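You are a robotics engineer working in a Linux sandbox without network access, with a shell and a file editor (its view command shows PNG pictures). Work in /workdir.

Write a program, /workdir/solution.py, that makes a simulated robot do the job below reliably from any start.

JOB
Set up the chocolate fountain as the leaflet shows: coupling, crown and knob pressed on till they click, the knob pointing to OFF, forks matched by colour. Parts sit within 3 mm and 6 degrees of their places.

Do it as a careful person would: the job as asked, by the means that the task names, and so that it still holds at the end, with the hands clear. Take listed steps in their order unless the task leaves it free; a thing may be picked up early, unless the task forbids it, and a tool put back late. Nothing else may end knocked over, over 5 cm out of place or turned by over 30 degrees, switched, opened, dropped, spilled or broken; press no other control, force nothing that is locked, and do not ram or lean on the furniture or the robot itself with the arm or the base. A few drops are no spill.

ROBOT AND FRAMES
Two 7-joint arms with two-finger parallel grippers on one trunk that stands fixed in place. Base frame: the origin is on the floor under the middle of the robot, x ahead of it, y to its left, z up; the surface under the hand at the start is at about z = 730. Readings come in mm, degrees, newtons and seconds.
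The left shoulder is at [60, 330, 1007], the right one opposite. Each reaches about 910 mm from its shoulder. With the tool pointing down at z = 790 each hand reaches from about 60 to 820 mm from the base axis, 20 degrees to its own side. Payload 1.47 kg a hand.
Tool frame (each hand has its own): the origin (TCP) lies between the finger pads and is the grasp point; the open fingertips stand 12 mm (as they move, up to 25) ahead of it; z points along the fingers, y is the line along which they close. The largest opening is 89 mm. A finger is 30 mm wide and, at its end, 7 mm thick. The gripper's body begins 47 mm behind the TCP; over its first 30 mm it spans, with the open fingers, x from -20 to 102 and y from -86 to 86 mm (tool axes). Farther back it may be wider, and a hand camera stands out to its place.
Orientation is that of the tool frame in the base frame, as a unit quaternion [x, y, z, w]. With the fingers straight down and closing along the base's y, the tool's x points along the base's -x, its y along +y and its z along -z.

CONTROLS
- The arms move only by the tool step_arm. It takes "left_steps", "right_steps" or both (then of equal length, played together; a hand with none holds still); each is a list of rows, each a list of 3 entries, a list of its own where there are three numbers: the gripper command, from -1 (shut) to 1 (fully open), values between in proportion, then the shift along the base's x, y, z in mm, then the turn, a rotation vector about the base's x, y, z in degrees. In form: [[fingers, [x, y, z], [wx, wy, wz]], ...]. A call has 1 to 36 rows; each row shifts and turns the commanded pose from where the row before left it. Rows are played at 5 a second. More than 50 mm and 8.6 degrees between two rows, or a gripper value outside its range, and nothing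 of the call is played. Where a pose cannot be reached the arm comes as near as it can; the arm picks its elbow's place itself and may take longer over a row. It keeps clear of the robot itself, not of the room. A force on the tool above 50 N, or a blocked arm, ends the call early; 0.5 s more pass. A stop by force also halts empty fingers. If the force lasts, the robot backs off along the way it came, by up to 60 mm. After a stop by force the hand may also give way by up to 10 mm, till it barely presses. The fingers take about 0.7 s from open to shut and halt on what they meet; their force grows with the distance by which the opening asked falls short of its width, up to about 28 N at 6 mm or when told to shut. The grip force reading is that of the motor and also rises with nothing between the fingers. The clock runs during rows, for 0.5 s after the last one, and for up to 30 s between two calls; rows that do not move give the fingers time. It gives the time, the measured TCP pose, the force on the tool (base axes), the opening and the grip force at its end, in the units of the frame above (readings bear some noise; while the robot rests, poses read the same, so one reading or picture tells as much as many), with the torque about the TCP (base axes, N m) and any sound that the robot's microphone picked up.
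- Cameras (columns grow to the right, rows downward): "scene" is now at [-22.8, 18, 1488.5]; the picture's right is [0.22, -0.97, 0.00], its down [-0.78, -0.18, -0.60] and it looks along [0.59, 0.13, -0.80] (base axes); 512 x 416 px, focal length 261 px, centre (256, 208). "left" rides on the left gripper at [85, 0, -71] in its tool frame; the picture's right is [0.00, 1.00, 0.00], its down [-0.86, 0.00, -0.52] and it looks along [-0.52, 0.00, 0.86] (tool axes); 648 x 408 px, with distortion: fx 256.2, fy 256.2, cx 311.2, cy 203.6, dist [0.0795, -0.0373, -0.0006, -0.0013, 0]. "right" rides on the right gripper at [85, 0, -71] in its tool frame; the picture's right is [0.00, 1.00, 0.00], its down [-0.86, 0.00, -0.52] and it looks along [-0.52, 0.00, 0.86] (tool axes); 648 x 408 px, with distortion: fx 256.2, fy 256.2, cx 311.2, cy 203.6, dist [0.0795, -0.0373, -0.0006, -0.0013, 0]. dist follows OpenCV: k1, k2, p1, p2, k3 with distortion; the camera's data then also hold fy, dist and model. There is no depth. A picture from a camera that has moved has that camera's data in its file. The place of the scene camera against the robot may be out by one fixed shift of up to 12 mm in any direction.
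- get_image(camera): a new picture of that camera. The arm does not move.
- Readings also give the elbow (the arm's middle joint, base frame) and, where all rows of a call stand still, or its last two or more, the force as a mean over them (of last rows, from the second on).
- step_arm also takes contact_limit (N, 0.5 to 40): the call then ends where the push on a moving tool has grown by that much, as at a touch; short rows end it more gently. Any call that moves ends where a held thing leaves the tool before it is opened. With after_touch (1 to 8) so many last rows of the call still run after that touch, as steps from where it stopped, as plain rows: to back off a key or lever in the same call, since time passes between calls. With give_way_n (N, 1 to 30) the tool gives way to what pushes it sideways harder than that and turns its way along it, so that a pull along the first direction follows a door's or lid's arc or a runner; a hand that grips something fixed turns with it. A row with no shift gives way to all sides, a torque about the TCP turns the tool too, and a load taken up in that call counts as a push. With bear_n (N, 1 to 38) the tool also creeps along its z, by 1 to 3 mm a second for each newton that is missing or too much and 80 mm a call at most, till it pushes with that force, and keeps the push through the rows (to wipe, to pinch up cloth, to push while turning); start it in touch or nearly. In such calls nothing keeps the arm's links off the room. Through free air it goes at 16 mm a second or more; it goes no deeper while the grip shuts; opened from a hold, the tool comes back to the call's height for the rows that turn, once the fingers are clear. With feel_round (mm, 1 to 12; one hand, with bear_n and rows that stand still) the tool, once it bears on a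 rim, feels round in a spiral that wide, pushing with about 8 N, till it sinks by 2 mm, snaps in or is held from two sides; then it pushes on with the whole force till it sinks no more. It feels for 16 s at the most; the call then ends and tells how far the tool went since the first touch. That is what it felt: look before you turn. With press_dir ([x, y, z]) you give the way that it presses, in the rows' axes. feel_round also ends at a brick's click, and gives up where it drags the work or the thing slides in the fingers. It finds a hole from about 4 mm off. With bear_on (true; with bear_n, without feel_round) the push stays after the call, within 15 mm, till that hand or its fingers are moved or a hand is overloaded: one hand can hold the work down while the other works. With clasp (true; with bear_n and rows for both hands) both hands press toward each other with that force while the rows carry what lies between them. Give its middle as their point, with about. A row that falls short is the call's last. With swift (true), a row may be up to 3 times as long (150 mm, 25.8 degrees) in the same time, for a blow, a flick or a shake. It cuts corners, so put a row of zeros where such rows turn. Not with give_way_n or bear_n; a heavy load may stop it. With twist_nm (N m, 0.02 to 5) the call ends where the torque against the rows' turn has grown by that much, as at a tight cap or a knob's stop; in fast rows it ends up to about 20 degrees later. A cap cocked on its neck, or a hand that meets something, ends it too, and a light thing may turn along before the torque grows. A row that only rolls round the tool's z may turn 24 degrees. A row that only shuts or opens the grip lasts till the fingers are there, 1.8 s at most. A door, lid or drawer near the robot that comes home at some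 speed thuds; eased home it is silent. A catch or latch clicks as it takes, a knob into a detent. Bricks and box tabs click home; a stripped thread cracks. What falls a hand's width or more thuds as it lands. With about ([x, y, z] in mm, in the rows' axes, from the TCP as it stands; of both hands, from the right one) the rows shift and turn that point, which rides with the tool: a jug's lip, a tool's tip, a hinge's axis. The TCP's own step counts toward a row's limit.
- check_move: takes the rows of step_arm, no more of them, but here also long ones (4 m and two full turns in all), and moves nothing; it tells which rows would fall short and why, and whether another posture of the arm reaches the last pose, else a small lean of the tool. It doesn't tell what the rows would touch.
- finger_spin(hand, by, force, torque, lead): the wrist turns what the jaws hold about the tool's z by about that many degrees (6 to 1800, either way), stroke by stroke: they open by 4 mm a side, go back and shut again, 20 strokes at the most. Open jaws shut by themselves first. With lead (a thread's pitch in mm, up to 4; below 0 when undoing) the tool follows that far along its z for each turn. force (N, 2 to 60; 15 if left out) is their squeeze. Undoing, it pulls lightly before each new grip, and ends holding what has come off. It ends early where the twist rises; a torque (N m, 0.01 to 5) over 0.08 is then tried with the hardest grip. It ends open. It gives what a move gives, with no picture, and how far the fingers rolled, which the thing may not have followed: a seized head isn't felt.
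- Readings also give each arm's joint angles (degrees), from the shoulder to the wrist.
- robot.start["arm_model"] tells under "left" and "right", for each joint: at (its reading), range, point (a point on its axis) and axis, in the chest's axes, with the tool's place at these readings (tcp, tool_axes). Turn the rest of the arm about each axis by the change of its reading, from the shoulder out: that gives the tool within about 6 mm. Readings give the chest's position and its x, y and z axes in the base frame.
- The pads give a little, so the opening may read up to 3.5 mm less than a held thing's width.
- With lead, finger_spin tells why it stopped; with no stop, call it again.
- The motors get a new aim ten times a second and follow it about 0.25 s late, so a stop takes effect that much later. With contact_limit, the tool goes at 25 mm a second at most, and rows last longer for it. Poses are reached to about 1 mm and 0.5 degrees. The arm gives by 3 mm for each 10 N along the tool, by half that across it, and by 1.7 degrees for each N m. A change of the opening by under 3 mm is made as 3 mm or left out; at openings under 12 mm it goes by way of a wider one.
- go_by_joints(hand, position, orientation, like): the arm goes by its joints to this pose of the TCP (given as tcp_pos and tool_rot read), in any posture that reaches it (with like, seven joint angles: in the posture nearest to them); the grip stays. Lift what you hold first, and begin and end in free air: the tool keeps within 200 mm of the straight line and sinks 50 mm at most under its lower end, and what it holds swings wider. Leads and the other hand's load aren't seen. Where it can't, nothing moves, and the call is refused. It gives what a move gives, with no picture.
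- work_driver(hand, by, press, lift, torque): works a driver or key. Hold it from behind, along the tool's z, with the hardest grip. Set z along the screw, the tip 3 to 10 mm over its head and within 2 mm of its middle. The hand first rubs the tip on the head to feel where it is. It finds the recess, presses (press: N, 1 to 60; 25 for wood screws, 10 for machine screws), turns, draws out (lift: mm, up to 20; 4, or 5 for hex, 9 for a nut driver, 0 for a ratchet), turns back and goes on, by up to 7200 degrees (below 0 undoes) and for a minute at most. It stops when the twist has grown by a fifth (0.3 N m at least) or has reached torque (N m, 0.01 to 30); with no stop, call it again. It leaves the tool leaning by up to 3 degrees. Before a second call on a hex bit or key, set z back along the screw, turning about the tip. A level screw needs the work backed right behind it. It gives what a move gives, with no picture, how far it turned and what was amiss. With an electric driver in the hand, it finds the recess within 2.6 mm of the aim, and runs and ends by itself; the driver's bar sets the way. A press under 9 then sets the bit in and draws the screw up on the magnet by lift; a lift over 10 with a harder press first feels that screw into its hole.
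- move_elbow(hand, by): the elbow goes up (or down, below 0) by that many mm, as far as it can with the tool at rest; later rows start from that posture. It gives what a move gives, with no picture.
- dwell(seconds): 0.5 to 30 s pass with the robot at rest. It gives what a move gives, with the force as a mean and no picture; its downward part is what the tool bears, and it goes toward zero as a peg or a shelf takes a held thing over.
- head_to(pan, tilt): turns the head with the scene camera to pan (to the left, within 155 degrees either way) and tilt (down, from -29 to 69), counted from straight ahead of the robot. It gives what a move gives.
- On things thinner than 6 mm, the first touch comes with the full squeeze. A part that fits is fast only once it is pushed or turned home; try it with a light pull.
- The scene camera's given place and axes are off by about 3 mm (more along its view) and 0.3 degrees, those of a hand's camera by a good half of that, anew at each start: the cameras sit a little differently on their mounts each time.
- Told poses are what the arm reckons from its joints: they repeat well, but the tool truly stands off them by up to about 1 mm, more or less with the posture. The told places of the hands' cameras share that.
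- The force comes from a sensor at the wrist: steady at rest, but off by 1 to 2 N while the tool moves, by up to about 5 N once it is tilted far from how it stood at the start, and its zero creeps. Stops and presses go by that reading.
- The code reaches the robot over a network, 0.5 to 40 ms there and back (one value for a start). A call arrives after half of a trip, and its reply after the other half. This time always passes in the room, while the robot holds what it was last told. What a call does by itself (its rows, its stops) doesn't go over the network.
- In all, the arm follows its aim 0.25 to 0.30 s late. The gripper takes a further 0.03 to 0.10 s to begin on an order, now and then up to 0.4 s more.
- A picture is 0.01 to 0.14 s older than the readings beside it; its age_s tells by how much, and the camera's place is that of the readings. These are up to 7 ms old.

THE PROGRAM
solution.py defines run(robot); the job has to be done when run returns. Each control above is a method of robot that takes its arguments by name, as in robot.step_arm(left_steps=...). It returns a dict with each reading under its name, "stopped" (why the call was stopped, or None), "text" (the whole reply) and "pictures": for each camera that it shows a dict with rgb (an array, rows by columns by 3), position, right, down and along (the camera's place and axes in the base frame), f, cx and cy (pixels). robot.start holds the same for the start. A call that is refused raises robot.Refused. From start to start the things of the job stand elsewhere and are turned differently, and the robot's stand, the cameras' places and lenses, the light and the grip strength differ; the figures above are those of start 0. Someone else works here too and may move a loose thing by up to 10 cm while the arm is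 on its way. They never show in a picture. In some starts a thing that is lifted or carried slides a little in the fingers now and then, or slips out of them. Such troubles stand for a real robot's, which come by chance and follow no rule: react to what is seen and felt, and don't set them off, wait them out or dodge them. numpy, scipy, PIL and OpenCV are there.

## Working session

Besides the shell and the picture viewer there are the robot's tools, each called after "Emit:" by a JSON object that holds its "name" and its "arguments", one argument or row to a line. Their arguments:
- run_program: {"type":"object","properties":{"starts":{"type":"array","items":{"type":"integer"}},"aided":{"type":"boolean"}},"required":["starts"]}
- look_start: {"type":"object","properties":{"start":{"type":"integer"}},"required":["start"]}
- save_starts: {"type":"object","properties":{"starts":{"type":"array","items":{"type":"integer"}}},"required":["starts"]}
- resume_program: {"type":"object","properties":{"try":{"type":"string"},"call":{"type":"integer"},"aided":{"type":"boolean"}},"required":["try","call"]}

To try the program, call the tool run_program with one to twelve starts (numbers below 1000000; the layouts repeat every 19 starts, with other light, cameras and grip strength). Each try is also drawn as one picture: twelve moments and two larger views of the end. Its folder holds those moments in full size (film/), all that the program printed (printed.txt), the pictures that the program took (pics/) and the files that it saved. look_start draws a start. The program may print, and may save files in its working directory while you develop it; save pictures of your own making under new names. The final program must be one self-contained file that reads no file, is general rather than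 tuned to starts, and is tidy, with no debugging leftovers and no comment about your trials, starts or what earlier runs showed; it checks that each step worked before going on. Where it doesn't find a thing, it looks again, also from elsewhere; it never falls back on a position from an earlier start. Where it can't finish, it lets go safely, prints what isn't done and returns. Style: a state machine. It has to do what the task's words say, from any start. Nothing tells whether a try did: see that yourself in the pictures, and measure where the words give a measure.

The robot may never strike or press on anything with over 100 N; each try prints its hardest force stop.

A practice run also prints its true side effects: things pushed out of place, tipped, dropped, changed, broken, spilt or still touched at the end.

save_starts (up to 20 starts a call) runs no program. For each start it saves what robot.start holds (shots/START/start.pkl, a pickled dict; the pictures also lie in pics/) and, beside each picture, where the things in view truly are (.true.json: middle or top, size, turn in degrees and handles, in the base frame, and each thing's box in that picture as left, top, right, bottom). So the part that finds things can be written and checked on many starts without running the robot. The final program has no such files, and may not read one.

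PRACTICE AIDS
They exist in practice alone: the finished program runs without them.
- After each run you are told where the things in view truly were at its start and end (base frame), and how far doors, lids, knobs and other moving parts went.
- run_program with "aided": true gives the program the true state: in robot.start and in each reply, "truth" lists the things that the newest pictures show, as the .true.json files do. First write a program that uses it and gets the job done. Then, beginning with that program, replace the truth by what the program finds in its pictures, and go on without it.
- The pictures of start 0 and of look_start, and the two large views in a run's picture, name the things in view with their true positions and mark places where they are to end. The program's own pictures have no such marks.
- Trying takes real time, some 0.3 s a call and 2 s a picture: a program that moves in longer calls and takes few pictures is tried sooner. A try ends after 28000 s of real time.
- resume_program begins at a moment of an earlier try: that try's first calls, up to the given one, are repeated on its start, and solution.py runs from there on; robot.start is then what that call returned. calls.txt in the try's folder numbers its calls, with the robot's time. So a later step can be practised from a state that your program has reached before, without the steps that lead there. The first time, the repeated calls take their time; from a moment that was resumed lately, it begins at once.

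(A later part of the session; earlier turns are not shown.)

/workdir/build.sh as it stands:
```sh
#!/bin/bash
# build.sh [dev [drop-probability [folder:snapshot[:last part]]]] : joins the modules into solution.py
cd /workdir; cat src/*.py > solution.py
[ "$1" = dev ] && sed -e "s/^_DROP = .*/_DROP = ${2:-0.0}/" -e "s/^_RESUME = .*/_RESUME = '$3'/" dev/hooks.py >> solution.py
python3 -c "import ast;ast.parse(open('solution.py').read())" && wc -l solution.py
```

```bash
cd /workdir && cat src/f_job.py; cat dev/hooks.py; cat dev/runfake.sh
```

```text
# ---------------------------------------------------------------- the job

class State(Enum):
    SURVEY = auto()
    SEARCH = auto()
    FIND = auto()
    PICK = auto()
    PUT_DOWN = auto()
    CARRY = auto()
    SEAT = auto()
    PRESS = auto()
    DIAL = auto()
    CHECK = auto()
    DONE = auto()


class Job:
    """The state machine. Each state's method does one step, checks it and names the next state."""

    MOST_STEPS, MOST_FAILURES = 260, 14
    OFF = 90                     # where the knob's mark points, from the base's x
    AROUND = np.array([(0, -1), (1, 0), (0, 1), (-1, 0)])
    NUDGES = np.array([np.zeros(3)] * 2 + [1.3 * yaw(a)[0] for a in (180, 60, 300, 120, 240, 0)])

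    def __init__(self, robot):
        self.robot = robot
        self.arms = [Arm(robot, "left"), Arm(robot, "right")]
        self.table = Table()
        self.arm = None          # the arm at work; the other one is at home
        self.plan = None
        self.held = None         # the pose of the part in the tool's frame, while it is gripped
        self.goal = None         # its pose in the base's frame, unless it is only to be put down
        self.origin = None       # where it was taken from
        self.calibrated = False
        self.begin(self.table.parts[0])

    def run(self):
        state = State.SURVEY
        for _ in range(self.MOST_STEPS):
            try:
                state = getattr(self, state.name.lower())()
            except (StepFailed, self.robot.Refused) as failure:
                print(f"{self.part.name}: {failure}")
                state = self.recover(state)
            if state is State.DONE:
                break
        self.finish()

    def begin(self, part, aside=False, host=None):
        """Turns to a part: to put it on, to set it aside, or to leave it in another fork's tube."""
        self.part, self.aside, part.host = part, aside, host
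        self.last_seen, self.slipped, self.clicked = part.pose and part.middle, False, False
        self.presses = self.turns = self.failures = 0
        for arm in self.arms:
            arm.shunned.clear()
        return State.FIND

    def next_part(self):
        waiting = self.table.waiting()
        return self.begin(waiting[0]) if waiting else State.DONE

    def clear_the_way(self):
        """Turns to the loose part that is in the way of this one."""
        other = None if self.aside or self.part.host else in_the_way(self.arms, self.part, self.goals(), self.table)
        hosts = [fork for fork in self.table.waiting() if fork.shape is FORK and fork is not other and not fork.host]
        if not other or other.shape is FORK and not hosts:
            raise StepFailed("no grasp leads to its place")
        return self.begin(other, host=hosts[-1]) if other.shape is FORK else self.begin(other, aside=True)

    # ------------------------------------------------------------ moving about

    def load(self):
        """The balls of the fingers and of what they hold, in the tool's frame."""
        if self.held:
            return loaded_balls(self.part, self.held, self.arm.opening)
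        return finger_balls(self.arm.asked)

    def obstacles(self):
        return self.table.obstacles(self.part if self.held else None)

    def travel(self, goal, then=()):
        self.arm.travel(goal, self.obstacles(), self.load(), then, loaded=bool(self.held))

    def use(self, arm):
        """Sends the arm that has worked so far home if it is another one's turn."""
        if self.arm and self.arm is not arm:
            self.arm.go_home(self.obstacles(), self.load(), [self.arm.home])
        self.arm = arm

    def spread_fingers(self):
        """Has the fingers open wide as the hand goes on; it rises first if they have no room for that."""
        if self.arm.asked < OPEN:
            self.arm.rise(free_to_open(self.arm.pose, UP, self.obstacles()).p[2])
            self.arm.asked = OPEN

    def view(self, place, distance, offset):
        """A picture of a place; the arm at work takes it, unless the other one is much better placed."""
        views = [(*arm.viewpoint(place, distance, offset, self.obstacles()), arm) for arm in self.arms]
        cost, pose, arm = min(views, key=lambda view: view[0] + 4 * (view[2] is not self.arm))
        if not np.isfinite(cost):
            raise OutOfReach("there is no room for the hand")
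        self.use(arm)
        self.spread_fingers()
        self.travel(pose)
        return arm.look()

    def view_of(self, part, offset):
        return self.view(part.middle, part.shape.height / 2 + 165, offset)

    def goals(self):
        turns = [self.OFF] if self.part.name == "knob" else AZIMUTHS
        return [self.table.base @ Pose(self.part.target, yaw(a)) for a in turns]

    def way_of(self, plan):
        """The waypoints of the tool from gripping the part to letting it go."""
        part, grasp = self.part, plan.grasp
        start, end = part.pose @ grasp.tool, plan.goal @ grasp.tool
        hover = end.shifted(UP * (part.lift if plan.relay else part.travel + HOVER))
        load = loaded_balls(part, grasp.tool.inverse(), grasp.width)
        route = plan.arm.route(start.shifted(UP * part.lift), hover, self.table.obstacles(part), load)
        return [start, *route, end.shifted(UP * grasp.short)]

    def choose_plan(self, direct, relay):
        """The cheapest of a few plans, with what the joints make of its whole way counted in; or None."""
        part, things, rated = self.part, self.table.obstacles(self.part), []
        arms = sorted(self.arms, key=lambda arm: arm is not self.arm)
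        while len(rated) < 4:
            plan = direct and best_plan(arms, part, part.pose, self.goals(), things, part.travel + 40, part.most_short)
            plan = plan or relay and relay_plan(arms, part, self.goals(), self.table)
            if not plan:
                break
            way = self.way_of(plan)
            effort = plan.arm.from_home([way[1], *way], things, finger_balls(OPEN))[1]
            rated.append((-plan.cost - effort, plan))
            if effort < 4:
                break
            plan.arm.shunned += [way[0], way[-1]]
        return best(*rated)[1]

    # ------------------------------------------------------------ handling the part

    def holds(self):
        return self.held and self.arm.opening > self.plan.grasp.width - 5

    def near_seat(self, place):
        return np.linalg.norm((place - self.table.base(self.part.target))[:2]) < 25

    def take(self):
        """Comes down over the part, looks once more and grips it."""
        arm, part, grasp = self.plan.arm, self.part, self.plan.grasp
        self.use(arm)
        self.spread_fingers()
        way = self.way_of(self.plan)
        tool, top, out = way[0], part.pose(part.shape.rims[0])[:, 2].max(), way_out(way[0])
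        height = max(top + 16 - tool.p[2] - pad_corners(tool.R, grasp.width)[:, 2].min(), 25)
        above = free_to_open(tool.shifted(out * height), out, self.obstacles())
        self.travel(above, way)
        arm.confirm(way)
        picture, others = arm.look(), self.table.things(part)
        pose = fit(part.shape, part.pose, [picture], (3, 3, 1, 1, 1, 0.01), others=others, axes=np.eye(3))
        rating = likeness(part, pose, [picture], others)
        if np.linalg.norm(pose.p - part.pose.p) > 5 or rating < self.table.LIKELY:
            raise StepFailed("it has moved")
        part.pose, arm.asked = pose, grasp.width + PLAY
        arm.move((pose @ grasp.tool).shifted(above.p - tool.p - 6 * out), pace=2)
        if not arm.feel(pose @ grasp.tool, 6, 4):
            raise StepFailed("the fingers met something")
        arm.grip(0)
        if abs(arm.opening + 1 - grasp.width) > 3.5:
            arm.grip(grasp.width + PLAY)
            if rating < self.table.PLAIN:
                part.lose(part.middle)
            raise StepFailed("the grip is not as wide as the part")
        held = arm.pose.inverse() @ pose
        self.held = held.shifted([0, -held(part.shape.middle)[1], 0])

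    def lift(self):
        """Raises the held part till it is clear of what it stood on or in."""
        part, pose = self.part, self.arm.pose @ self.held
        over_seat = self.table.base(part.target)[2] + part.travel + 15 - pose.p[2]
        self.arm.move(self.arm.pose.shifted(UP * (max(over_seat, 5) if self.near_seat(pose.p) else part.lift)), pace=12)

    def let_go(self):
        """Opens the fingers and draws them up till they are clear of the part."""
        arm = self.arm
        self.part.pose, self.held = arm.pose @ self.held, None
        arm.grip(self.plan.grasp.width + PLAY)
        top = max(pose(shape.rims[0])[:, 2].max() for shape, pose in self.table.things()
                  if isinstance(shape, Lathe) and np.linalg.norm((pose.p - self.part.pose.p)[:2]) < 30)
        arm.rise(top + 45)

    def over_goal(self, height):
        return (self.table.base @ self.goal).shifted(UP * height) @ self.held.inverse()

    def height_left(self):
        return (self.arm.pose @ self.held).p[2] - (self.table.base @ self.goal).p[2]

    def push(self, home, forces):
        """Pushes harder and harder till the part clicks."""
        for force in forces:
            if not self.clicked:
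                self.arm.feel(home.shifted(-UP * (force / 3 + 3)), force, 1.2)
                self.clicked = self.arm.clicked

    def askew(self, pose, picture):
        """By how much the knob's mark misses OFF, or None if it doesn't show; other parts have no direction."""
        if self.part.name != "knob":
            return 0.0
        marked = along_mark(self.part.shape, pose, [picture])
        return marked and wrap(heading(marked.R[:, 0]) - heading(self.table.base.R[:, 0]) - self.OFF)

    def take_aim(self):
        """Measures the part in the fingers and the base in one picture, so that the camera's errors cancel."""
        part, picture = self.part, self.arm.look()
        pose = in_fingers(part.shape, picture.tool @ self.held, picture)
        if part.name == "knob":
            pose = along_mark(part.shape, pose, [picture]) or pose
        self.held = picture.tool.inverse() @ pose
        self.table.refit_base(picture, [(part.shape, pose)])

    # ------------------------------------------------------------ the states

    def survey(self):
        """Looks over the whole table and finds the base, the boards and the parts not yet known."""
        self.use(None)
        for arm in self.arms:
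            arm.grip(OPEN)
            arm.rise(1070)
        tours = [[looking_at(np.array([x, y, TABLE]), 0, CAMERA_DOWN, 390)
                  for y, rows in zip(columns, ((320, 490, 660), (660, 490, 320))) for x in rows]
                 for columns in ((520, 230), (-330, -60))]
        for arm, tour in zip(self.arms, tours):
            arm.swing_home([*tour, arm.home], [])
        pictures = []
        for arm, tour in zip(self.arms, tours):
            shots = []
            for pose in tour:
                arm.try_move(pose)
                shots.append(arm.shot())
            arm.try_move(arm.home)
            if not self.calibrated:
                arm.calibration = calibrate([Picture(*shot, Calibration()) for shot in shots])
            pictures += [Picture(*shot, arm.calibration) for shot in shots]
        self.calibrated = True
        if not self.table.base and not self.table.find_fixtures(pictures):
            raise StepFailed("the base or a board isn't in sight")
        self.table.find_parts(pictures)
        if not self.part.pose:
            raise StepFailed("it isn't in sight")
        return State.FIND

    def search(self):
        """Looks for a lost part round the place where it was last seen."""
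        part, table, place = self.part, self.table, self.last_seen * [1, 1, 0] + UP * (TABLE + 20)
        pictures = [self.view(place, 260, offset) for offset in 90 * self.AROUND]
        rating, pose = table.search(part, pictures, table.around(place, 200) & table.untried(part))
        part.pose = pose if rating > table.LIKELY else None
        return State.FIND if part.pose else State.SURVEY

    def find(self):
        """Looks at the next part from close by and plans how to take it."""
        part, table = self.part, self.table
        if not part.pose:
            return State.SURVEY
        place, upright = part.middle, part.pose.tilt < 10
        plan = self.choose_plan(direct=True, relay=False)
        self.use(plan.arm if plan else self.arm)
        pictures = [self.view_of(part, offset) for offset in (45 * self.AROUND[::2] if upright else 70 * self.AROUND)]
        rating, part.pose = table.recognise(part, pictures)
        moved = part.pose and np.linalg.norm(part.middle - place) > 30
        if rating < (table.LIKELY if moved else table.PROBABLE * 0.9 ** min(self.failures, 4)):
            part.lose(place)
            raise StepFailed("it isn't where it was")
        if moved or upright and part.pose.tilt >= 10:
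            return State.FIND
        self.last_seen = part.middle if rating > table.SURE or self.last_seen is None else self.last_seen
        turned = along_mark(part.shape, part.pose, pictures) if part.name == "knob" else part.pose
        part.pose = turned or part.pose
        self.plan = self.choose_plan(direct=turned and not self.aside, relay=True)
        if not self.plan:
            return self.clear_the_way()
        self.goal = None if self.plan.relay else table.base.inverse() @ self.plan.goal
        return State.PICK

    def pick(self):
        """Grips the part and lifts it."""
        self.take()
        self.origin, self.slipped, self.presses = self.part.pose, False, 0
        self.lift()
        return State.CARRY if self.goal else State.PUT_DOWN

    def put_down(self):
        """Sets the part down where the plan says, to take it anew from there."""
        tool = self.plan.goal @ self.held.inverse()
        self.travel(tool.shifted(UP * self.part.lift), [tool])
        self.arm.feel(tool.shifted(UP * (self.plan.grasp.short - 3)), 4, 2)
        if not self.holds():
            raise StepFailed("it slipped")
        if self.arm.pose.p[2] - tool.p[2] > 15:
            raise StepFailed("it caught on the way down")
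        self.let_go()
        return self.next_part() if self.aside else State.FIND

    def carry(self):
        """Brings the part over its place; beside it, where the seat shows better, it takes aim for a first time."""
        part, arm = self.part, self.arm
        hover, seated = self.over_goal(part.travel + HOVER), self.over_goal(self.plan.grasp.short)
        back = -unit(hover.R[:, 0] * [1, 1, 0])
        options = corners(np.array([0, 25, 50, -25]), [0], np.arange(0, 120, 15))
        poses = [hover.shifted(back * (part.shape.radius + 25 + by) + UP * up) for by, _, up in options]
        cost, beside = arm.roomiest(poses, np.abs(options) @ [1 / 15, 0, 1 / 30], self.obstacles(), self.load(), 15)
        if np.isfinite(cost):
            with suppress(OutOfReach):
                self.travel(beside, [hover, seated])
< truncated lines 315-350 >
....presses += 1
        self.push(tool, (14, 22, 30, 38))
        arm.rise(tool.p[2] + 30)
        return State.CHECK

    def dial(self):
        """Grips the knob where it sits and turns its mark to OFF."""
        self.turns += 1
        if self.turns > 3:
            raise StepFailed("it won't turn to OFF")
        self.take()
        pose, goal = self.part.pose, self.table.base @ self.goal
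        self.arm.move(self.arm.pose.turned(yaw(wrap(heading(goal.R[:, 0]) - heading(pose.R[:, 0]))), pose.p))
        self.let_go()
        return State.CHECK

    def check(self):
        """Looks whether the part sits at its place; one that has slipped has to show more plainly."""
        part, table = self.part, self.table
        part.pose = table.base @ self.goal
        for offset in -45 * self.AROUND[::2]:
            picture = self.view_of(part, offset)
            table.refit_base(picture, [(part.shape, table.base @ self.goal)])
            goal = table.base @ self.goal
            rating, pose = table.on_seat(part, goal, picture)
            off = pose(part.shape.middle) - goal(part.shape.middle)
            seen = rating > (table.PLAIN if self.slipped else table.PROBABLE)
            centred = seen and np.linalg.norm(off[:2]) < part.most_off and pose.tilt < 6
            askew = self.askew(pose, picture)
            if self.clicked and askew and abs(askew) > 3 + min(self.turns, 2):
                part.pose = goal @ Pose(R=yaw(askew))
                return State.DIAL
            if self.clicked or centred and abs(off[2]) < 4 and not part.press:
                part.pose, part.placed = goal, not part.host
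                return self.next_part()
            if centred and part.press and self.presses < 3 and askew is not None and abs(askew) < 5:
                return State.PRESS
        self.last_seen, part.pose = goal.p, pose if rating > table.PLAIN else None
        raise StepFailed("it doesn't sit at its place")

    def recover(self, failed):
        """Backs off after a failed step and names the state to go on with."""
        part, arm = self.part, self.arm
        self.failures += 1
        if self.failures >= self.MOST_FAILURES:
            return State.DONE
        if not arm:
            return State.SURVEY
        try:
            if self.holds() and self.clicked:
                self.let_go()
            elif self.holds():
                self.lift()
                if self.goal and failed is not State.CARRY and self.failures % 3:
                    return State.CARRY
                self.goal, self.plan.goal = None, self.origin
                return State.PUT_DOWN
            else:
                if self.held:
                    self.last_seen, self.slipped = (arm.pose @ self.held).p, True
                    self.held = part.pose = None
                arm.rise(arm.pose.p[2] + 40)
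        except (StepFailed, self.robot.Refused):
            return self.recover(failed)
        if self.clicked or self.goal and failed in (State.CARRY, State.SEAT, State.PRESS) and self.near_seat(self.last_seen):
            return State.CHECK
        if part.pose:
            return State.FIND
        return State.SURVEY if self.last_seen is None or failed is not State.SURVEY and len(part.ghosts) % 2 else State.SEARCH

    def finish(self):
        """Sets down what the hand still holds, clears the hands and tells what isn't done."""
        with suppress(StepFailed, self.robot.Refused):
            if self.holds():
                self.plan.goal = self.origin
                self.put_down()
        with suppress(StepFailed, self.robot.Refused):
            if self.holds():
                self.arm.feel(self.arm.pose.shifted(-UP * 300), 4, 4)
                self.let_go()
        with suppress(StepFailed, self.robot.Refused):
            self.held = None
            self.use(None)
        left = [part.name for part in self.table.parts if not part.placed]
        print("Not done: " + ", ".join(left) if left else "The fountain is set up.")


def run(robot):
    Job(robot).run()


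# ================================================================ DEV HOOKS (not part of the final program)
import pickle as _pk, time as _tm, traceback as _tb
np.set_printoptions(suppress=True, precision=1, linewidth=200)
_D = dict(n=0, job=None, truth=None, t0=_tm.time(), state='')
_NAME={'knob':'control knob','coupling':'drive coupling','basin':'fountain basin','auger':'fountain auger','tower':'fountain tower','crown':'fountain crown','raspberries':'cup of raspberries','marshmallows':'cup of marshmallows'}
_LOG = open('log.txt', 'w')
_print = print
def _log(*a): _print(*a, file=_LOG, flush=True)
def print(*a): _log('>>>', *a); _print(*a, flush=True)
class _Spy:
    def __init__(s, r): s._r = r; s.start = r.start; s.Refused = r.Refused; s.time = 0; s.calls = 0
    def __getattr__(s, name):
        f = getattr(s._r, name)
        def call(**k):
            s.calls += 1
            try: rep = f(**k)
            except s._r.Refused as e: _log('   REFUSED', name, e); raise
            if name == 'get_image': _D['truth'] = rep.get('truth'); return rep
            s.time = rep.get('time', s.time)
            ex = [l for l in rep['text'].split('\n') if not l.startswith(('left_','right_','time','chest','head','left joints','right joints','stops so far','hardest'))]
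            h = k.get('hand') or ('left' if 'left_steps' in k else 'right')
            opts = {a: b for a, b in k.items() if 'steps' not in a and a not in ('hand','position','orientation','like')}
            if h + '_tcp_pos' in rep:
                line = f"   #{s.calls} {s.time:.0f}s {name[:4]} {h[0]} {opts or ''} p{np.array(rep[h+'_tcp_pos'])} F{np.array(rep[h+'_wrist_force'])} o{rep[h+'_opening']} j{np.round(rep[h+'_joint angles']).astype(int).tolist()} {[e.replace('the force on the tool changed by as much as was asked; the commanded pose now lies on the row','TOUCH@').split('@')[0][:150] for e in ex] or ''}"
                if ex or opts: _log(line)
                _D['moves'].write(line + '\n'); _D['moves'].flush()
            else: _log('   ', name, rep['text'][:300])
            return rep
        return call
_shot = Arm.shot
def _shot2(self):
    sh = _shot(self); j = _D['job']; _D['n'] += 1
    d = dict(sh[0]); d['rgb'] = cv2.imencode('.png', d['rgb'])[1]
    _pk.dump(dict(data=d, tool=(sh[1].p, sh[1].R), opening=sh[2], cal=(self.calibration.shift, self.calibration.warmth), side=self.side, truth=_D['truth'],
                  base=j.table.base and (j.table.base.p, j.table.base.R), boards=[(p.p, p.R) for _, p in j.table.boards], held=j.held and (j.held.p, j.held.R), goal=j.goal and (j.goal.p, j.goal.R),
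                  parts=[(p.name, p.pose and (p.pose.p, p.pose.R), p.placed, p.seat) for p in j.table.parts], part=j.part and j.part.name),
             open(f"p{_D['n']:03d}_{(j.part.name if j.part else 'end').replace(' ','')[:6]}_{_D['state']}.pkl", 'wb'))
    return sh
Arm.shot = _shot2
def _err(part, pose):
    if pose is None: return 'None'
    c = pose(part.shape.middle); o = f'{c} t{pose.tilt:.1f}'
    T = [t for t in _D['truth'] or [] if t['name'] == _NAME.get(part.name, 'fondue fork' if 'fork' in part.name else part.name)]
    if T:
        t = min(T, key=lambda t: np.linalg.norm(c - t['centre'])); o += f" err{c - t['centre']} tt{t['tilt']}"
    return o
def _berr(b):
    T = [t for t in _D['truth'] or [] if t['name'] == 'fountain base']
    return f'base{b.p} {heading(b.R[:,0]):.1f}' + (f" err{(b(BASE.middle)-T[0]['centre'])[:2]}" if T else '')
def _snapshot(j, state):
    e = lambda p: p and (p.p, p.R); t = j.table; pl = j.plan
    return dict(state=state, base=e(t.base), boards=[e(p) for _, p in t.boards], top=np.packbits(t.top), part=t.parts.index(j.part), arm=j.arm and j.arm.side,
                parts=[(e(p.pose), p.placed, p.seat, p.host and t.parts.index(p.host), p.ghosts) for p in t.parts],
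                plan=pl and (pl.arm.side, e(pl.grasp.tool), pl.grasp.width, pl.grasp.short, e(pl.goal), pl.cost, pl.relay), poses={k: e(getattr(j, k)) for k in ('held', 'goal', 'origin')},
                plain={k: v for k, v in vars(j).items() if isinstance(v, (bool, int, float, np.ndarray, np.bool_)) or k == 'last_seen'},
                arms=[(a.calibration.shift, a.calibration.warmth, a.asked, [e(p) for p in a.shunned], a.posture, a.opening) for a in j.arms])
def _restore(j, d):
    P = lambda x: x and Pose(*x); t = j.table; arm = {a.side: a for a in j.arms}
    t.base = P(d['base']); t.boards = [(s, P(b)) for s, b in zip((FORK_BOARD, TIER_BOARD), d['boards'])]; t.top = np.unpackbits(d['top'])[:t.top.size].reshape(t.top.shape) > 0
    for p, (pose, placed, seat, host, ghosts) in zip(t.parts, d['parts']): p.pose, p.placed, p.seat, p.host, p.ghosts = P(pose), placed, seat, host and t.parts[host], ghosts
    j.part = t.parts[d['part']]; j.arm = arm.get(d['arm']); vars(j).update(d['plain']); vars(j).update({k: P(v) for k, v in d['poses'].items()}); pl = d['plan']
    j.plan = pl and Plan(arm[pl[0]], Grasp(P(pl[1]), pl[2], 0, pl[3]), P(pl[4]), pl[5], pl[6])
    for a, (sh, w, asked, shun, q, o) in zip(j.arms, d['arms']): a.calibration, a.asked, a.shunned = Calibration(sh, w), asked, [P(x) for x in shun]
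    return State[d['state'].upper()]
def _wrap(name):
    f = getattr(Job, name)
    def g(self, *a, **k):
        part = self.part
        if name in [s.name.lower() for s in State]:
            _D['state'] = name
            _pk.dump(_snapshot(self, name), open(f"s{_D['spy'].calls:03d}_{name}.pkl", 'wb'))
            _log(f"{name.upper()} {part and part.name} [#{_D['spy'].calls} p{_D['n']} {_D['spy'].time:.0f}s real {_tm.time()-_D['t0']:.0f}s]")
        goal, clicked = self.goal, self.clicked
        r = f(self, *a, **k)
        if name == 'survey':
            _log('  ', _berr(self.table.base), [p.p[:2] for _, p in self.table.boards], [a.calibration for a in self.arms])
            _log('  ', '; '.join(f'{p.name} {p.pose(p.shape.middle).round().astype(int)} t{p.pose.tilt:.0f}' if p.pose else p.name + ' NONE' for p in self.table.parts if not p.placed))
        if name == 'search': _log('  ', _err(part, part.pose))
        if name == 'find' and r is State.PICK:
            pl = self.plan; a, b = part.pose @ pl.grasp.tool, pl.goal @ pl.grasp.tool
            _log('  ', _err(part, part.pose), f'plan {pl.arm.side} c{pl.cost:.1f} lean{np.degrees(np.arcsin(pl.grasp.tool.R[2,0])):.0f} az{heading(a.R[:,0]):.0f}>{heading(b.R[:,0]):.0f} short{pl.grasp.short:.1f}' + ('' if self.goal else f' RELAY to {pl.goal.p} t{pl.goal.tilt:.0f}'))
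        if name == 'pick' and self.held: _log('  ', _err(part, part.pose), 'open', self.arm.opening, 'held', self.held(part.shape.middle), self.held.axis * 57.3)
        if name == 'take_aim': _log('   aim held', self.held(part.shape.middle), self.held.axis * 57.3, _err(part, self.arm.pose @ self.held), _berr(self.table.base))
        if name == 'height_left': _log(f'   left {r:.1f}')
        if name == 'check':
            T = _D['truth'] or []; b = self.table.base
            _log('   goal', _err(part, b @ goal), 'clicked', clicked, r, [(t['foot_top_z'], t['yaw']) for t in T if t['name'] == _NAME.get(part.name, part.name)])
        return r
    setattr(Job, name, g)
for _n in [s.name.lower() for s in State if s is not State.DONE] + ['take_aim', 'height_left']: _wrap(_n)
def _logged(name):
    f = getattr(Table, name)
    def g(self, part, *a):
        t0 = _tm.time(); r = f(self, part, *a)
        if name != 'search' or _D['state'] != 'survey' or r[0] < .4: _log(f'   {name} {part.name} {r[0]:.2f}', _err(part, r[1]), f'{_tm.time()-t0:.0f}s')
        return r
    setattr(Table, name, g)
_logged('search'); _logged('recognise')
_on_seat = Table.on_seat
def _on_seat2(self, part, goal, picture):
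    r = _on_seat(self, part, goal, picture)
    _log(f'   on_seat {r[0]:.2f} off{r[1](part.shape.middle) - goal(part.shape.middle)} t{r[1].tilt:.1f}')
    return r
Table.on_seat = _on_seat2
# fault injection: the fingers open for a moment somewhere on the way
_DROP = 0.0
_RESUME = ''
_play = Arm.play
def _play2(self, rows, **o):
    j = _D['job']
    if _DROP and j and j.held and not o and _D['state'] in ('pick', 'carry') and self.asked == 0:
        left = _D['drops'].get(j.part.name, 1e9)
        if left < len(rows):
            del _D['drops'][j.part.name]
            if left: _play(self, rows[:left])
            _log(f'   INJECTED DROP of {j.part.name} at {(self.pose @ j.held).p}')
            self.asked = min(j.plan.grasp.width + 8, 89); _play(self, [(s * .5, w * .5) for s, w in rows[left:left + 2]] + [STILL]); self.grip(0)
            self.reply['stopped'] = 'injected drop'
            return False
        if left < 1e8: _D['drops'][j.part.name] -= len(rows)
    return _play(self, rows, **o)
Arm.play = _play2
_carry, _seat = Job.carry, Job.seat
def _carry2(self):
    if _DROP and self.part.name == 'knob' and _D.pop('askew', None): _D['goal'] = self.goal; self.goal = self.goal @ Pose(R=yaw(_D['by'])); _log('   INJECTED ASKEW', _D['by'])
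    return _carry(self)
def _seat2(self):
    try: return _seat(self)
    finally: self.goal = _D.pop('goal', self.goal)
Job.carry, Job.seat = _carry2, _seat2
def run(robot):
    _rng = np.random.default_rng(int(abs(robot.start['left_tcp_pos'][0] * 1000 + robot.start['right_tcp_pos'][1] * 10)))
    _D['drops'] = {p.name: int(_rng.integers(2, 32)) for p in parts_of_leaflet() if _rng.random() < _DROP}
    _D['askew'], _D['by'] = 'knob' not in _D['drops'], _rng.choice([-7, -5, 5, 7])
    _log('drops', _D['drops'])
    _D['moves'] = open('moves.txt', 'w'); _D['spy'] = spy = _Spy(robot)
    if _RESUME:
        folder, name, _D['stop'] = (_RESUME + ':').split(':')[:3]; now = spy.start; spy.start = _pk.load(open(f'/workdir/runs/{folder}/first.pkl', 'rb'))
    _pk.dump({k: v for k, v in spy.start.items() if k != 'pictures'}, open('first.pkl', 'wb'))
    _D['job'] = job = Job(spy)
    if _RESUME:
        d = _pk.load(open(f'/workdir/runs/{folder}/{name}.pkl', 'rb')); first = _restore(job, d); spy.calls = int(name[1:4])
        for a in job.arms: a.reply = now if 'left_tcp_pos' in now else robot.dwell(seconds=.5)
        def once(): del job.survey; return first
        job.survey = once
        if _D['stop']:
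            nxt = job.next_part
            job.next_part = lambda: State.DONE if job.part.name.startswith(_D['stop']) and job.part.placed else nxt()
    try: job.run()
    except Exception: print(_tb.format_exc()[-700:])
    print(f"END robot {spy.time:.0f}s real {_tm.time()-_D['t0']:.0f}s calls {spy.calls} pics {_D['n']}")
#!/bin/bash
# runfake.sh seed : all 19 layouts on two processes
cd /workdir/dev; export OMP_NUM_THREADS=1
timeout 560 python3 tfake.py $(for k in 0 1 2 3 4 5 6 7 8 9; do echo $k:$1; done) > ../tmp/f1.txt 2>&1 &
timeout 560 python3 tfake.py $(for k in 10 11 12 13 14 15 16 17 18; do echo $k:$1; done) > ../tmp/f2.txt 2>&1; wait; cat ../tmp/f1.txt ../tmp/f2.txt | cut -c1-330
```

```bash
cd /workdir && sed -n 305,352p src/f_job.py; cat tmp/ed.py; cat dev/tfake.py; ls runs | tail -30
```

```text
        """Brings the part over its place; beside it, where the seat shows better, it takes aim for a first time."""
        part, arm = self.part, self.arm
        hover, seated = self.over_goal(part.travel + HOVER), self.over_goal(self.plan.grasp.short)
        back = -unit(hover.R[:, 0] * [1, 1, 0])
        options = corners(np.array([0, 25, 50, -25]), [0], np.arange(0, 120, 15))
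        poses = [hover.shifted(back * (part.shape.radius + 25 + by) + UP * up) for by, _, up in options]
        cost, beside = arm.roomiest(poses, np.abs(options) @ [1 / 15, 0, 1 / 30], self.obstacles(), self.load(), 15)
        if np.isfinite(cost):
            with suppress(OutOfReach):
                self.travel(beside, [hover, seated])
                self.take_aim()
        self.travel(self.over_goal(part.travel + HOVER), [seated])
        self.take_aim()
        return State.SEAT

    def seat(self):
        """Lowers the part onto its seat, presses it home if it clicks, and lets go."""
        arm, part, short = self.arm, self.part, self.plan.grasp.short
        height, force = part.travel + HOVER - 5, 4
        for nudge in self.NUDGES * (1 + self.failures % 2):
            arm.move(self.over_goal(height).shifted(nudge), pace=8)
            arm.feel(self.over_goal(short - 3 - (force + part.drag) / 3).shifted(nudge), force + part.drag, 1.6)
            self.clicked = bool(part.press) and arm.clicked
            if not self.holds():
                raise StepFailed("it slipped")
            if self.clicked or self.height_left() < part.most_left:
                break
            height, force = self.height_left() + 5, 8
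            arm.move(arm.pose.shifted(UP * 5))
            self.take_aim()
        else:
            raise StepFailed("it caught on the way down")
        if part.press and not short:
            self.push(self.over_goal(0), (12, 15, 18, 21, 24))
        self.let_go()
        return State.PRESS if part.press and short and not self.clicked else State.CHECK

    def press(self):
        """Pushes the part home with the fingertips."""
        part = self.part
        part.pose = self.table.base @ self.goal
        arm, tool = press_plan(self.arms, self.arm, part, self.table.obstacles(part))
        self.use(arm)
        arm.grip(part.press[1])
        self.travel(tool.shifted(UP * (part.travel + 8)), [tool])
        self.presses += 1
        self.push(tool, (14, 22, 30, 38))
        arm.rise(tool.p[2] + 30)
import re
def sub(f,a,b,n=1):
    s=open(f).read(); assert s.count(a)>=1,(f,a); assert n!=1 or s.count(a)==1,(f,a,s.count(a)); open(f,'w').write(s.replace(a,b))
A,B,C,D,E,F=['/workdir/src/'+x+'.py' for x in ('a_shapes','b_vision','c_table','d_arm','e_plan','f_job')]
# runs the whole job on the kinematic stand-in, with the vision replaced by the layout
import core
from fake import *
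def layout(k,rng=None):
    T=json.load(open(f'/workdir/shots/{k}/pics/000_scene.true.json'))['things']; by=lambda n:[t for t in T if t['name']==n]
    tb=Table(); b=by('fountain base')[0]; R=yaw(b['yaw']+90); tb.base=Pose(np.r_[b['centre'][:2],TABLE]+R@[22.5,0,0],R)
    au=np.array(by('fountain auger')[0]['centre']); F=sorted(by('fondue fork'),key=lambda t:t['centre'][1]); dy=np.mean([f['centre'][1] for f in F]) if len(F)==4 else au[1]+710
    tb.boards=[(FORK_BOARD,Pose([au[0],dy,TABLE])),(TIER_BOARD,Pose([au[0],au[1]+95,TABLE]))]
    tb.top[:]=(tb.grid[...,0]>au[0]-190)&(tb.grid[...,1]>au[1]-260)&(tb.grid[...,1]<dy+300)&(tb.grid[...,0]<au[0]+400)
    for p in tb.parts:
        if p.shape is FORK:
            j=['green','red','blue','yellow'].index(p.colour); p.pose=Pose([au[0]+130,dy-84+56*j,740],pitch(2)); p.seat=(*dict(red=TUBES[0],yellow=TUBES[1],green=TUBES[2],blue=TUBES[3])[p.colour],20); continue
        t=by(NAME.get(p.name,p.name)); 
        if not t: t=[dict(centre=[au[0]-150,au[1]-100,740],tilt=0,yaw=0)]; print('(no',p.name,')')
        t=t[0]; c=np.array(t['centre'],float); az=rng.uniform(0,360) if rng else t['yaw']
        if t['tilt']>60: R=yaw(az)@pitch(min(p.shape.lying_tilts,key=lambda a:abs(a-t['tilt'])))
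        elif t['tilt']>3:
            n=min(tb.boards,key=lambda b:np.linalg.norm(b[1].p-c)); d=(c-n[1].p)[:2]/n[0].members[0][0].half[:2]; d=np.sign(d)*(np.abs(d)==np.abs(d).max()); R=yaw(heading(d))@pitch(t['tilt'])@yaw(az)
        else: R=yaw(az)
        p.pose=p.shape.resting(c,R,TABLE if 3<t['tilt']<=60 else tb.floor(c[None])[0])
    return tb
def shuffle(tb,rng):
    for p in tb.parts:
        if p.shape is FORK or p.name in('auger',) or 3<p.pose.tilt<60: continue
        for _ in range(20):
            c=p.pose(p.shape.middle)+yaw(rng.uniform(0,360))[0]*rng.uniform(30,100); rs=p.shape.reach if p.pose.tilt>60 else p.shape.radius
            fl=tb.floor(c+corners([-rs,rs],[-rs,rs],[0])); i,j=((c[:2]-tb.AREA[0])/GRID).astype(int)
            if np.ptp(fl) or fl[0]>745 or not tb.top[i-8,j]: continue
            P=p.shape.resting(c,yaw(rng.uniform(0,360))@p.pose.R,fl[0]); pts=P(p.shape.rims[0])+UP*2
            if min(s.distance(q.local(pts)).min() for s,q in tb.obstacles(p) if s not in(TIER_BOARD,FORK_BOARD))>12 and c[0]<tb.boards[0][1].p[0]+110-rs or c[1]<tb.boards[1][1].p[1]-150 and p.name=='tower': p.pose=P; break
class FJ(Job):
    def survey(s):
        s.use(None)
        for arm in s.arms: arm.grip(OPEN); arm.rise(1070); arm.swing_home([arm.home],[])
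        for p in s.table.parts: p.pose=p.pose or s.true[p.name]
        return State.FIND
    def search(s): s.part.pose=s.true[s.part.name]; return State.FIND
    def take(s):
        s.rb.width=0; g=Arm.grip
        def grip(a,o): s.rb.width=s.plan.grasp.width-1 if o==0 else 0; g(a,o)
        Arm.grip=grip; s.log+=[f'{s.part.name[:3]}:{s.plan.arm.side[0]}{s.plan.cost:.0f}'+('' if s.goal else '*')+('ASIDE' if s.aside else 'PARK' if s.part.host else '')]*int(s.plan.cost>7 or s.aside or bool(s.part.host))
        try: return super().take()
        finally: Arm.grip=g
    def let_go(s):
        s.rb.width=0; super().let_go(); s.true[s.part.name]=s.part.pose
class Pic:
    def __init__(s,tool): s.tool=tool
G=core.__dict__
def stub():
    Arm.look=lambda a:Pic(a.pose)
    G['fit']=lambda shape,pose,*a,**k:pose; G['likeness']=lambda *a:.7; G['in_fingers']=lambda sh,pose,pic:pose; G['along_mark']=lambda sh,pose,pics:pose
    Table.recognise=lambda t,part,pics:(.7,part.pose); Table.refit_base=lambda *a:None; Table.on_seat=lambda t,part,goal,pic:(.7,goal)
def play(k,seed=0,change=None):
    rb=Fake(k); job=FJ(rb); job.rb=rb; job.table=layout(k,np.random.default_rng(seed) if seed else None); job.log=[]
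    job.begin(job.table.parts[0])
    if change: change(job)
    elif seed: shuffle(job.table,np.random.default_rng(seed+100*k))
    job.true={p.name:p.pose for p in job.table.parts}; G['print']=lambda *a:job.log.append('<'+' '.join(a)+'>')
    low=[99,'']
    def watch(h,P,q):
        th=job.table.obstacles(job.part); j=rb.ch[h].forward(q[None])[0][0]; fa=(j[3]+np.linspace(0,1,5)[:,None]*(j[5]-j[3]))[None]
        r=min(clearance(*placed_balls([P],BODY),th)[0],clearance(fa,np.full((1,5),60.),th)[0])
        if r<low[0]: low[:]=r,job.part and job.part.name
    rb.watch=watch; t0=time.time(); job.run(); del G['print']
    print(k,seed,f'{rb.t:.0f}s sw{rb.swings} short{rb.short} gap{low[0]:.0f}@{low[1]} real{time.time()-t0:.0f}',' '.join(job.log).replace('<The fountain is set up.>','OK'),flush=True)
if __name__=='__main__':
    stub()
    for a in sys.argv[1:]: play(*map(int,a.split(':')))
015_start11
015_start12
015_start14
015_start16
015_start17
015_start9
016_start20
016_start21
016_start22
016_start23
016_start24
016_start25
016_start26
017_start198
017_start199
017_start200
017_start202
017_start203
017_start204
017_start208
018_start202
019_start202
020_start203
021_start209
021_start210
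021_start211
021_start212
021_start213
021_start214
021_start215
```

```bash
cd /workdir && grep -h "heard" runs/021_*/log.txt runs/017_*/log.txt runs/016_*/log.txt | grep -o "heard[^]']*" | sed 's/[0-9.]\+/N/g' | sort | uniq -c; grep -n -B6 -A3 "crash" runs/021_*/log.txt | cut -c1-260 | head -40; cat dev/tcup.py; ls runs/021_start212/s4[5-9]*
```

```text
      1 heard: crash
      1 heard: crash, thud
     61 heard: snap
     14 heard: thud
      1 heard: thud, thud
runs/021_start209/log.txt-234-PICK marshmallows [#395 p104 712s real 1462s]
runs/021_start209/log.txt-235-    check_move every row is in reach
runs/021_start209/log.txt-236-   #400 721s step r {'contact_limit': 6} p[368.  350.9 778.1] F[-0.3 -1.1  0.4] o66.8 j[39, 60, 36, 80, -82, 27, 40] 
runs/021_start209/log.txt-237-   [374.1 352.8 753.5] t14.9 err[ 1.1  0.8 -2.5] tt15 open 54.9 held [-11.1  -0.   22.9] [ 28.5   0.  -49.7]
runs/021_start209/log.txt-238-CARRY marshmallows [#402 p105 724s real 1476s]
runs/021_start209/log.txt-239-   INJECTED DROP of marshmallows at [405.5 270.1 807.3]
runs/021_start209/log.txt:240:   #406 729s step r  p[404.3 243.8 850.9] F[-0.4 -0.7  0.1] o0.0 j[17, 42, 45, 104, -71, 21, 32] ['heard: crash']
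runs/021_start209/log.txt-241->>> marshmallows: injected drop
runs/021_start209/log.txt-242-SEARCH marshmallows [#407 p105 730s real 1486s]
runs/021_start209/log.txt-243-   search marshmallows 0.30 [517.5  97.7 846.6] t89.6 err[ 9100.5 -8965.3 60844.6] tt85 3s
from tfake import *
stub()
def only_from(name):
    def change(job):
        t=job.table
        for p in t.parts:
            if p.name==name: job.begin(p); break
            p.pose=t.base@Pose(p.seat); p.placed=True
        nxt=job.next_part
        job.next_part=lambda: State.DONE if job.part.name=='marshmallows' and job.part.placed else nxt()
        tm=Arm.try_move; job.path=[]
        def try_move(a,goal,pace=48.):
            t0=job.rb.t; s=job.held and (a.pose@job.held).p; r=TM(a,goal,pace)
            if job.held: job.log.append((f'\n   {job.part.name[:3]} {a.side[0]} ' +str(t.base.local(s).round().astype(int)) if job.last!=job.part else '')+f'>{t.base.local((a.pose@job.held).p).round().astype(int)}{job.rb.t-t0:.0f}s'); job.last=job.part
            return r
        job.last=None; Arm.try_move=try_move
    return change
TM=Arm.try_move
for k in eval(sys.argv[1]): play(k,0,only_from('raspberries'))
runs/021_start212/s451_check.pkl
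runs/021_start212/s455_find.pkl
runs/021_start212/s459_pick.pkl
runs/021_start212/s466_carry.pkl
runs/021_start212/s470_search.pkl
runs/021_start212/s478_find.pkl
runs/021_start212/s491_find.pkl
```

```bash
cd /workdir/dev && ../build.sh dev 0 && cat core.py && OMP_NUM_THREADS=1 timeout 550 python3 tcup.py "range(19)"
```

```text
2276 solution.py
# loads the source modules into one namespace, plus dev helpers
import os,pickle,sys,glob,json,time
_d=os.path.dirname(os.path.abspath(__file__))
for _f in sorted(glob.glob(_d+'/../src/*.py')): exec(compile(open(_f).read(),_f,'exec'))
sys.path.insert(0,_d+'/../tmp'); from mont import mont
np.set_printoptions(suppress=True,precision=2,linewidth=170)
def load(f,cal=None):
    p=pickle.load(open(f,'rb')); h=p['cam']; r=p['read']
    pic=Picture(p,Pose(r[h+'_tcp_pos'],Rotation.from_quat(r[h+'_tool_rot']).as_matrix()),r[h+'_opening'],cal or Calibration())
    pic.truth=p.get('truth'); pic.name=f; pic.hand=h; pic.read=r
    return pic
def survey_dir(s): return f'{_d}/../runs/00{6 if s<12 else 7}_start{s}'
def overlay(pic,items,box=None,sc=3,others=(),label=None,gamma=.7):
    uvs=[pic.outline(s,p,others)[1] for s,p in items]; uv=np.vstack(uvs) if uvs else np.zeros((0,2))
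    if box is None:
        c=pic.project(items[0][1](items[0][0].middle)); r=items[0][0].reach*256/np.linalg.norm(pic.eye-items[0][1].p)*1.25+6
        box=(c[0]-r,c[1]-r,c[0]+r,c[1]+r); sc=sc*100/r/2
    x0,y0,x1,y1=box
    M=np.array([[sc,0,-x0*sc],[0,sc,-y0*sc]],float)
    im=cv2.warpAffine(pic.rgb[:,:,::-1],M,(int(round((x1-x0)*sc)),int(round((y1-y0)*sc))),flags=cv2.INTER_CUBIC)
    im=np.ascontiguousarray((255*(np.clip(im,0,255)/255.)**gamma).astype(np.uint8))
    for k,uv in enumerate(uvs):
      for u in uv: cv2.circle(im,(int((u[0]-x0)*sc*8),int((u[1]-y0)*sc*8)),7,[(255,0,255),(0,255,0),(255,255,0)][k%3],-1,cv2.LINE_AA,3)
    if label: cv2.putText(im,label,(3,14),0,.45,(0,255,255),1)
    return im
0 0 112s sw6 short0 gap18@raspberries real4 
   ras l [-192  431    7]>[-192  431   35]2s >[-192  431   50]1s >[-114  117   48]4s >[-114  117   45]1s >[-62 113  45]1s >[-62 113  40]1s 
   mar r [-217  176    6]>[-217  176   34]2s >[-217  176   79]1s >[ -75 -164   77]4s >[ -75 -164   45]1s >[ -62 -113   45]1s >[ -62 -113   40]1s <Not done: green fork, blue fork, yellow fork, red fork>
1 0 93s sw3 short0 gap19@raspberries real4 
   ras l [-59 410  10]>[-59 410  38]2s >[-112  127   45]4s >[-62 113  45]1s >[-62 113  40]1s 
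   mar l [173 433   6]>[173 433  34]2s >[173 433 229]2s >[-114 -121  227]7s >[-114 -121   45]2s >[ -62 -113   45]1s >[ -62 -113   40]1s <Not done: green fork, blue fork, yellow fork, red fork>
2 0 98s sw7 short0 gap23@raspberries real3 
   ras l [-59 466   0]>[-59 466  28]2s >[-59 466  43]1s >[-114  113   45]4s >[-62 113  45]1s >[-62 113  40]1s 
   mar r [-191  205    8]>[-191  205   36]2s >[-191  205   66]1s >[-100 -149   63]4s >[-100 -149   45]1s >[ -62 -113   45]1s >[ -62 -113   40]1s <Not done: green fork, blue fork, yellow fork, red fork>
3 0 105s sw6 short0 gap26@raspberries real3 
   ras l [-172  422   10]>[-172  422   38]2s >[-112  127   45]4s >[-62 113  45]1s >[-62 113  40]1s 
   mar r [-250  254    0]>[-250  254   28]2s >[-250  254   58]1s >[ -88 -159   58]5s >[ -88 -159   45]1s >[ -62 -113   45]1s >[ -62 -113   40]1s <Not done: green fork, blue fork, yellow fork, red fork>
4 0 85s sw3 short0 gap24@raspberries real8 
   ras l [ 67 474   0]>[ 67 474  28]2s >[ 67 474  43]1s >[-62 166  45]4s >[-62 113  45]1s >[-62 113  40]1s 
   mar l [-123  389    9]>[-123  389   37]2s >[-123  389  187]2s >[-68 -61 185]5s >[-68 -61 120]1s >[ -62 -113  120]1s >[ -62 -113   45]2s >[ -62 -113   40]1s <Not done: green fork, blue fork, yellow fork, red fork>
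5 0 97s sw6 short0 gap23@marshmallows real3 
   ras l [-198  426    6]>[-198  426   34]2s >[-107  140   45]4s >[-62 113  45]1s >[-62 113  40]1s 
   mar l [-91 427  10]>[-91 427  38]2s >[-91 427 218]2s >[ -62 -113  218]6s >[ -62 -113   45]2s >[ -62 -113   40]1s <Not done: green fork, blue fork, yellow fork, red fork>
6 0 109s sw6 short1 gap30@raspberries real3 
   ras l [ 51 464   0]>[ 51 464  28]2s >[ 51 464  73]1s >[-112  127   73]4s >[-112  127   45]1s >[-62 113  45]1s >[-62 113  40]1s 
   mar r [-218  268    6]>[-218  268   34]2s >[-218  268   79]1s >[ -85 -160   77]5s >[ -85 -160   45]1s >[ -62 -113   45]1s >[ -62 -113   40]1s <Not done: green fork, blue fork, yellow fork, red fork>
7 0 104s sw6 short1 gap20@raspberries real4 
   ras l [-153  336   10]>[-153  336   38]2s >[-88 159  45]2s >[-62 113  45]1s >[-62 113  40]1s 
   mar l [  5 442   6]>[  5 442  34]2s >[  5 442 154]2s >[-114 -115  153]6s >[-114 -115   45]2s >[ -62 -113   45]1s >[ -62 -113   40]1s <Not done: green fork, blue fork, yellow fork, red fork>
8 0 104s sw5 short0 gap14@raspberries real4 
   ras l [117 402   0]>[117 402  28]2s >[117 402 163]2s >[-112  127  163]4s >[-112  127   45]2s >[-62 113  45]1s >[-62 113  40]1s 
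   mar r [-239  148    6]>[-239  148   34]2s >[-239  148   49]1s >[ -72 -165   48]4s >[ -72 -165   45]1s >[ -62 -113   45]1s >[ -62 -113   40]1s <Not done: green fork, blue fork, yellow fork, red fork>
9 0 129s sw3 short0 gap22@marshmallows real7 yel:l0PARK 
   yel l [ 26 395  10]>[ 26 395  72]2s >[ 26 395 162]2s >[-18 122 162]3s >[-18 122  97]1s >[ 12 130  97]1s >[ 12 130  92]1s 
   ras l [ 90 398   0]>[ 90 398  28]2s >[ 90 398 163]2s >[-107  140  163]4s >[-107  140   45]2s >[-62 113  45]1s >[-62 113  40]1s 
   mar l [-262  256    6]>[-262  256   34]2s >[-262  256   49]1s >[-114 -111   47]4s >[-114 -111   45]1s >[ -62 -113   45]1s >[ -62 -113   40]1s <Not done: green fork, blue fork, yellow fork, red fork>
10 0 126s sw8 short0 gap26@raspberries real4 
   ras l [-158  417   10]>[-158  417   38]2s >[-158  417   83]1s >[-107  140   83]3s >[-107  140   45]1s >[-62 113  45]1s >[-62 113  40]1s 
   mar r [-177  331    6]>[-177  331   34]2s >[-177  331  124]2s >[ -89 -158  123]5s >[ -89 -158   45]2s >[ -62 -113   45]1s >[ -62 -113   40]1s <Not done: green fork, blue fork, yellow fork, red fork>
11 0 104s sw6 short0 gap23@marshmallows real3 
   ras l [107 464   0]>[107 464  28]1s >[107 464  73]1s >[-107  140   73]4s >[-107  140   45]1s >[-62 113  45]1s >[-62 113  40]1s 
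   mar l [-65 458   0]>[-65 458  28]2s >[-65 458 133]2s >[-114 -113  133]6s >[-114 -113   45]2s >[ -62 -113   45]1s >[ -62 -113   40]1s <Not done: green fork, blue fork, yellow fork, red fork>
12 0 77s sw3 short0 gap22@raspberries real3 
   ras l [-15 471   0]>[-15 471  28]2s >[-15 471  58]1s >[-114  113   58]4s >[-114  113   45]1s >[-62 113  45]1s >[-62 113  40]1s 
   mar l [-166  212   10]>[-166  212   38]2s >[-166  212   83]1s >[-112 -127   83]4s >[-112 -127   45]1s >[ -62 -113   45]1s >[ -62 -113   40]1s <Not done: green fork, blue fork, yellow fork, red fork>
13 0 87s sw5 short0 gap23@marshmallows real3 
   ras l [ 31 417  10]>[ 31 417  38]2s >[-114  113   45]4s >[-62 113  45]1s >[-62 113  40]1s 
   mar l [-197  352    0]>[-197  352   28]2s >[-197  352  148]2s >[ -62 -113  148]5s >[ -62 -113   45]2s >[ -62 -113   40]1s <Not done: green fork, blue fork, yellow fork, red fork>
14 0 73s sw3 short0 gap19@marshmallows real2 
   ras l [-43 428  10]>[-43 428  38]2s >[-114  113   45]4s >[-62 113  45]1s >[-62 113  40]1s 
   mar l [-199  250   10]>[-199  250   38]2s >[-199  250   68]1s >[-112 -127   68]4s >[-112 -127   45]1s >[ -62 -113   45]1s >[ -62 -113   40]1s <Not done: green fork, blue fork, yellow fork, red fork>
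15 0 101s sw5 short0 gap28@raspberries real4 
   ras l [-32 456   0]>[-32 456  28]2s >[-32 456  43]1s >[-75 164  45]4s >[-62 113  45]1s >[-62 113  40]1s 
   mar r [-185  237    7]>[-185  237   35]2s >[-185  237  125]2s >[ -81 -162  123]4s >[ -81 -162   45]2s >[ -62 -113   45]1s >[ -62 -113   40]1s <Not done: green fork, blue fork, yellow fork, red fork>
16 0 99s sw5 short1 gap19@raspberries real4 
   ras l [-194  449    0]>[-194  449   28]2s >[-194  449   43]1s >[-112  127   45]4s >[-62 113  45]1s >[-62 113  40]1s 
   mar r [-249  255   10]>[-249  255   38]2s >[-249  255   68]1s >[ -90 -157   65]5s >[ -90 -157   45]1s >[ -62 -113   45]1s >[ -62 -113   40]1s <Not done: green fork, blue fork, yellow fork, red fork>
17 0 89s sw5 short0 gap19@raspberries real3 
   ras l [-109  288   10]>[-109  288   38]2s >[-112  127   45]2s >[-62 113  45]1s >[-62 113  40]1s 
   mar l [ 48 414  10]>[ 48 414  38]2s >[ 48 414 188]2s >[-114 -113  188]6s >[-114 -113   45]2s >[ -62 -113   45]1s >[ -62 -113   40]1s <Not done: green fork, blue fork, yellow fork, red fork>
18 0 92s sw4 short0 gap17@raspberries real7 
   ras l [-153  374   10]>[-153  374   38]2s >[-153  374   83]1s >[-62 166  83]3s >[-62 166  45]1s >[-62 113  45]1s >[-62 113  40]1s 
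   mar l [-147  296   10]>[-147  296   38]2s >[-147  296  173]2s >[ -62 -113  173]5s >[ -62 -113   45]2s >[ -62 -113   40]1s <Not done: green fork, blue fork, yellow fork, red fork>
```

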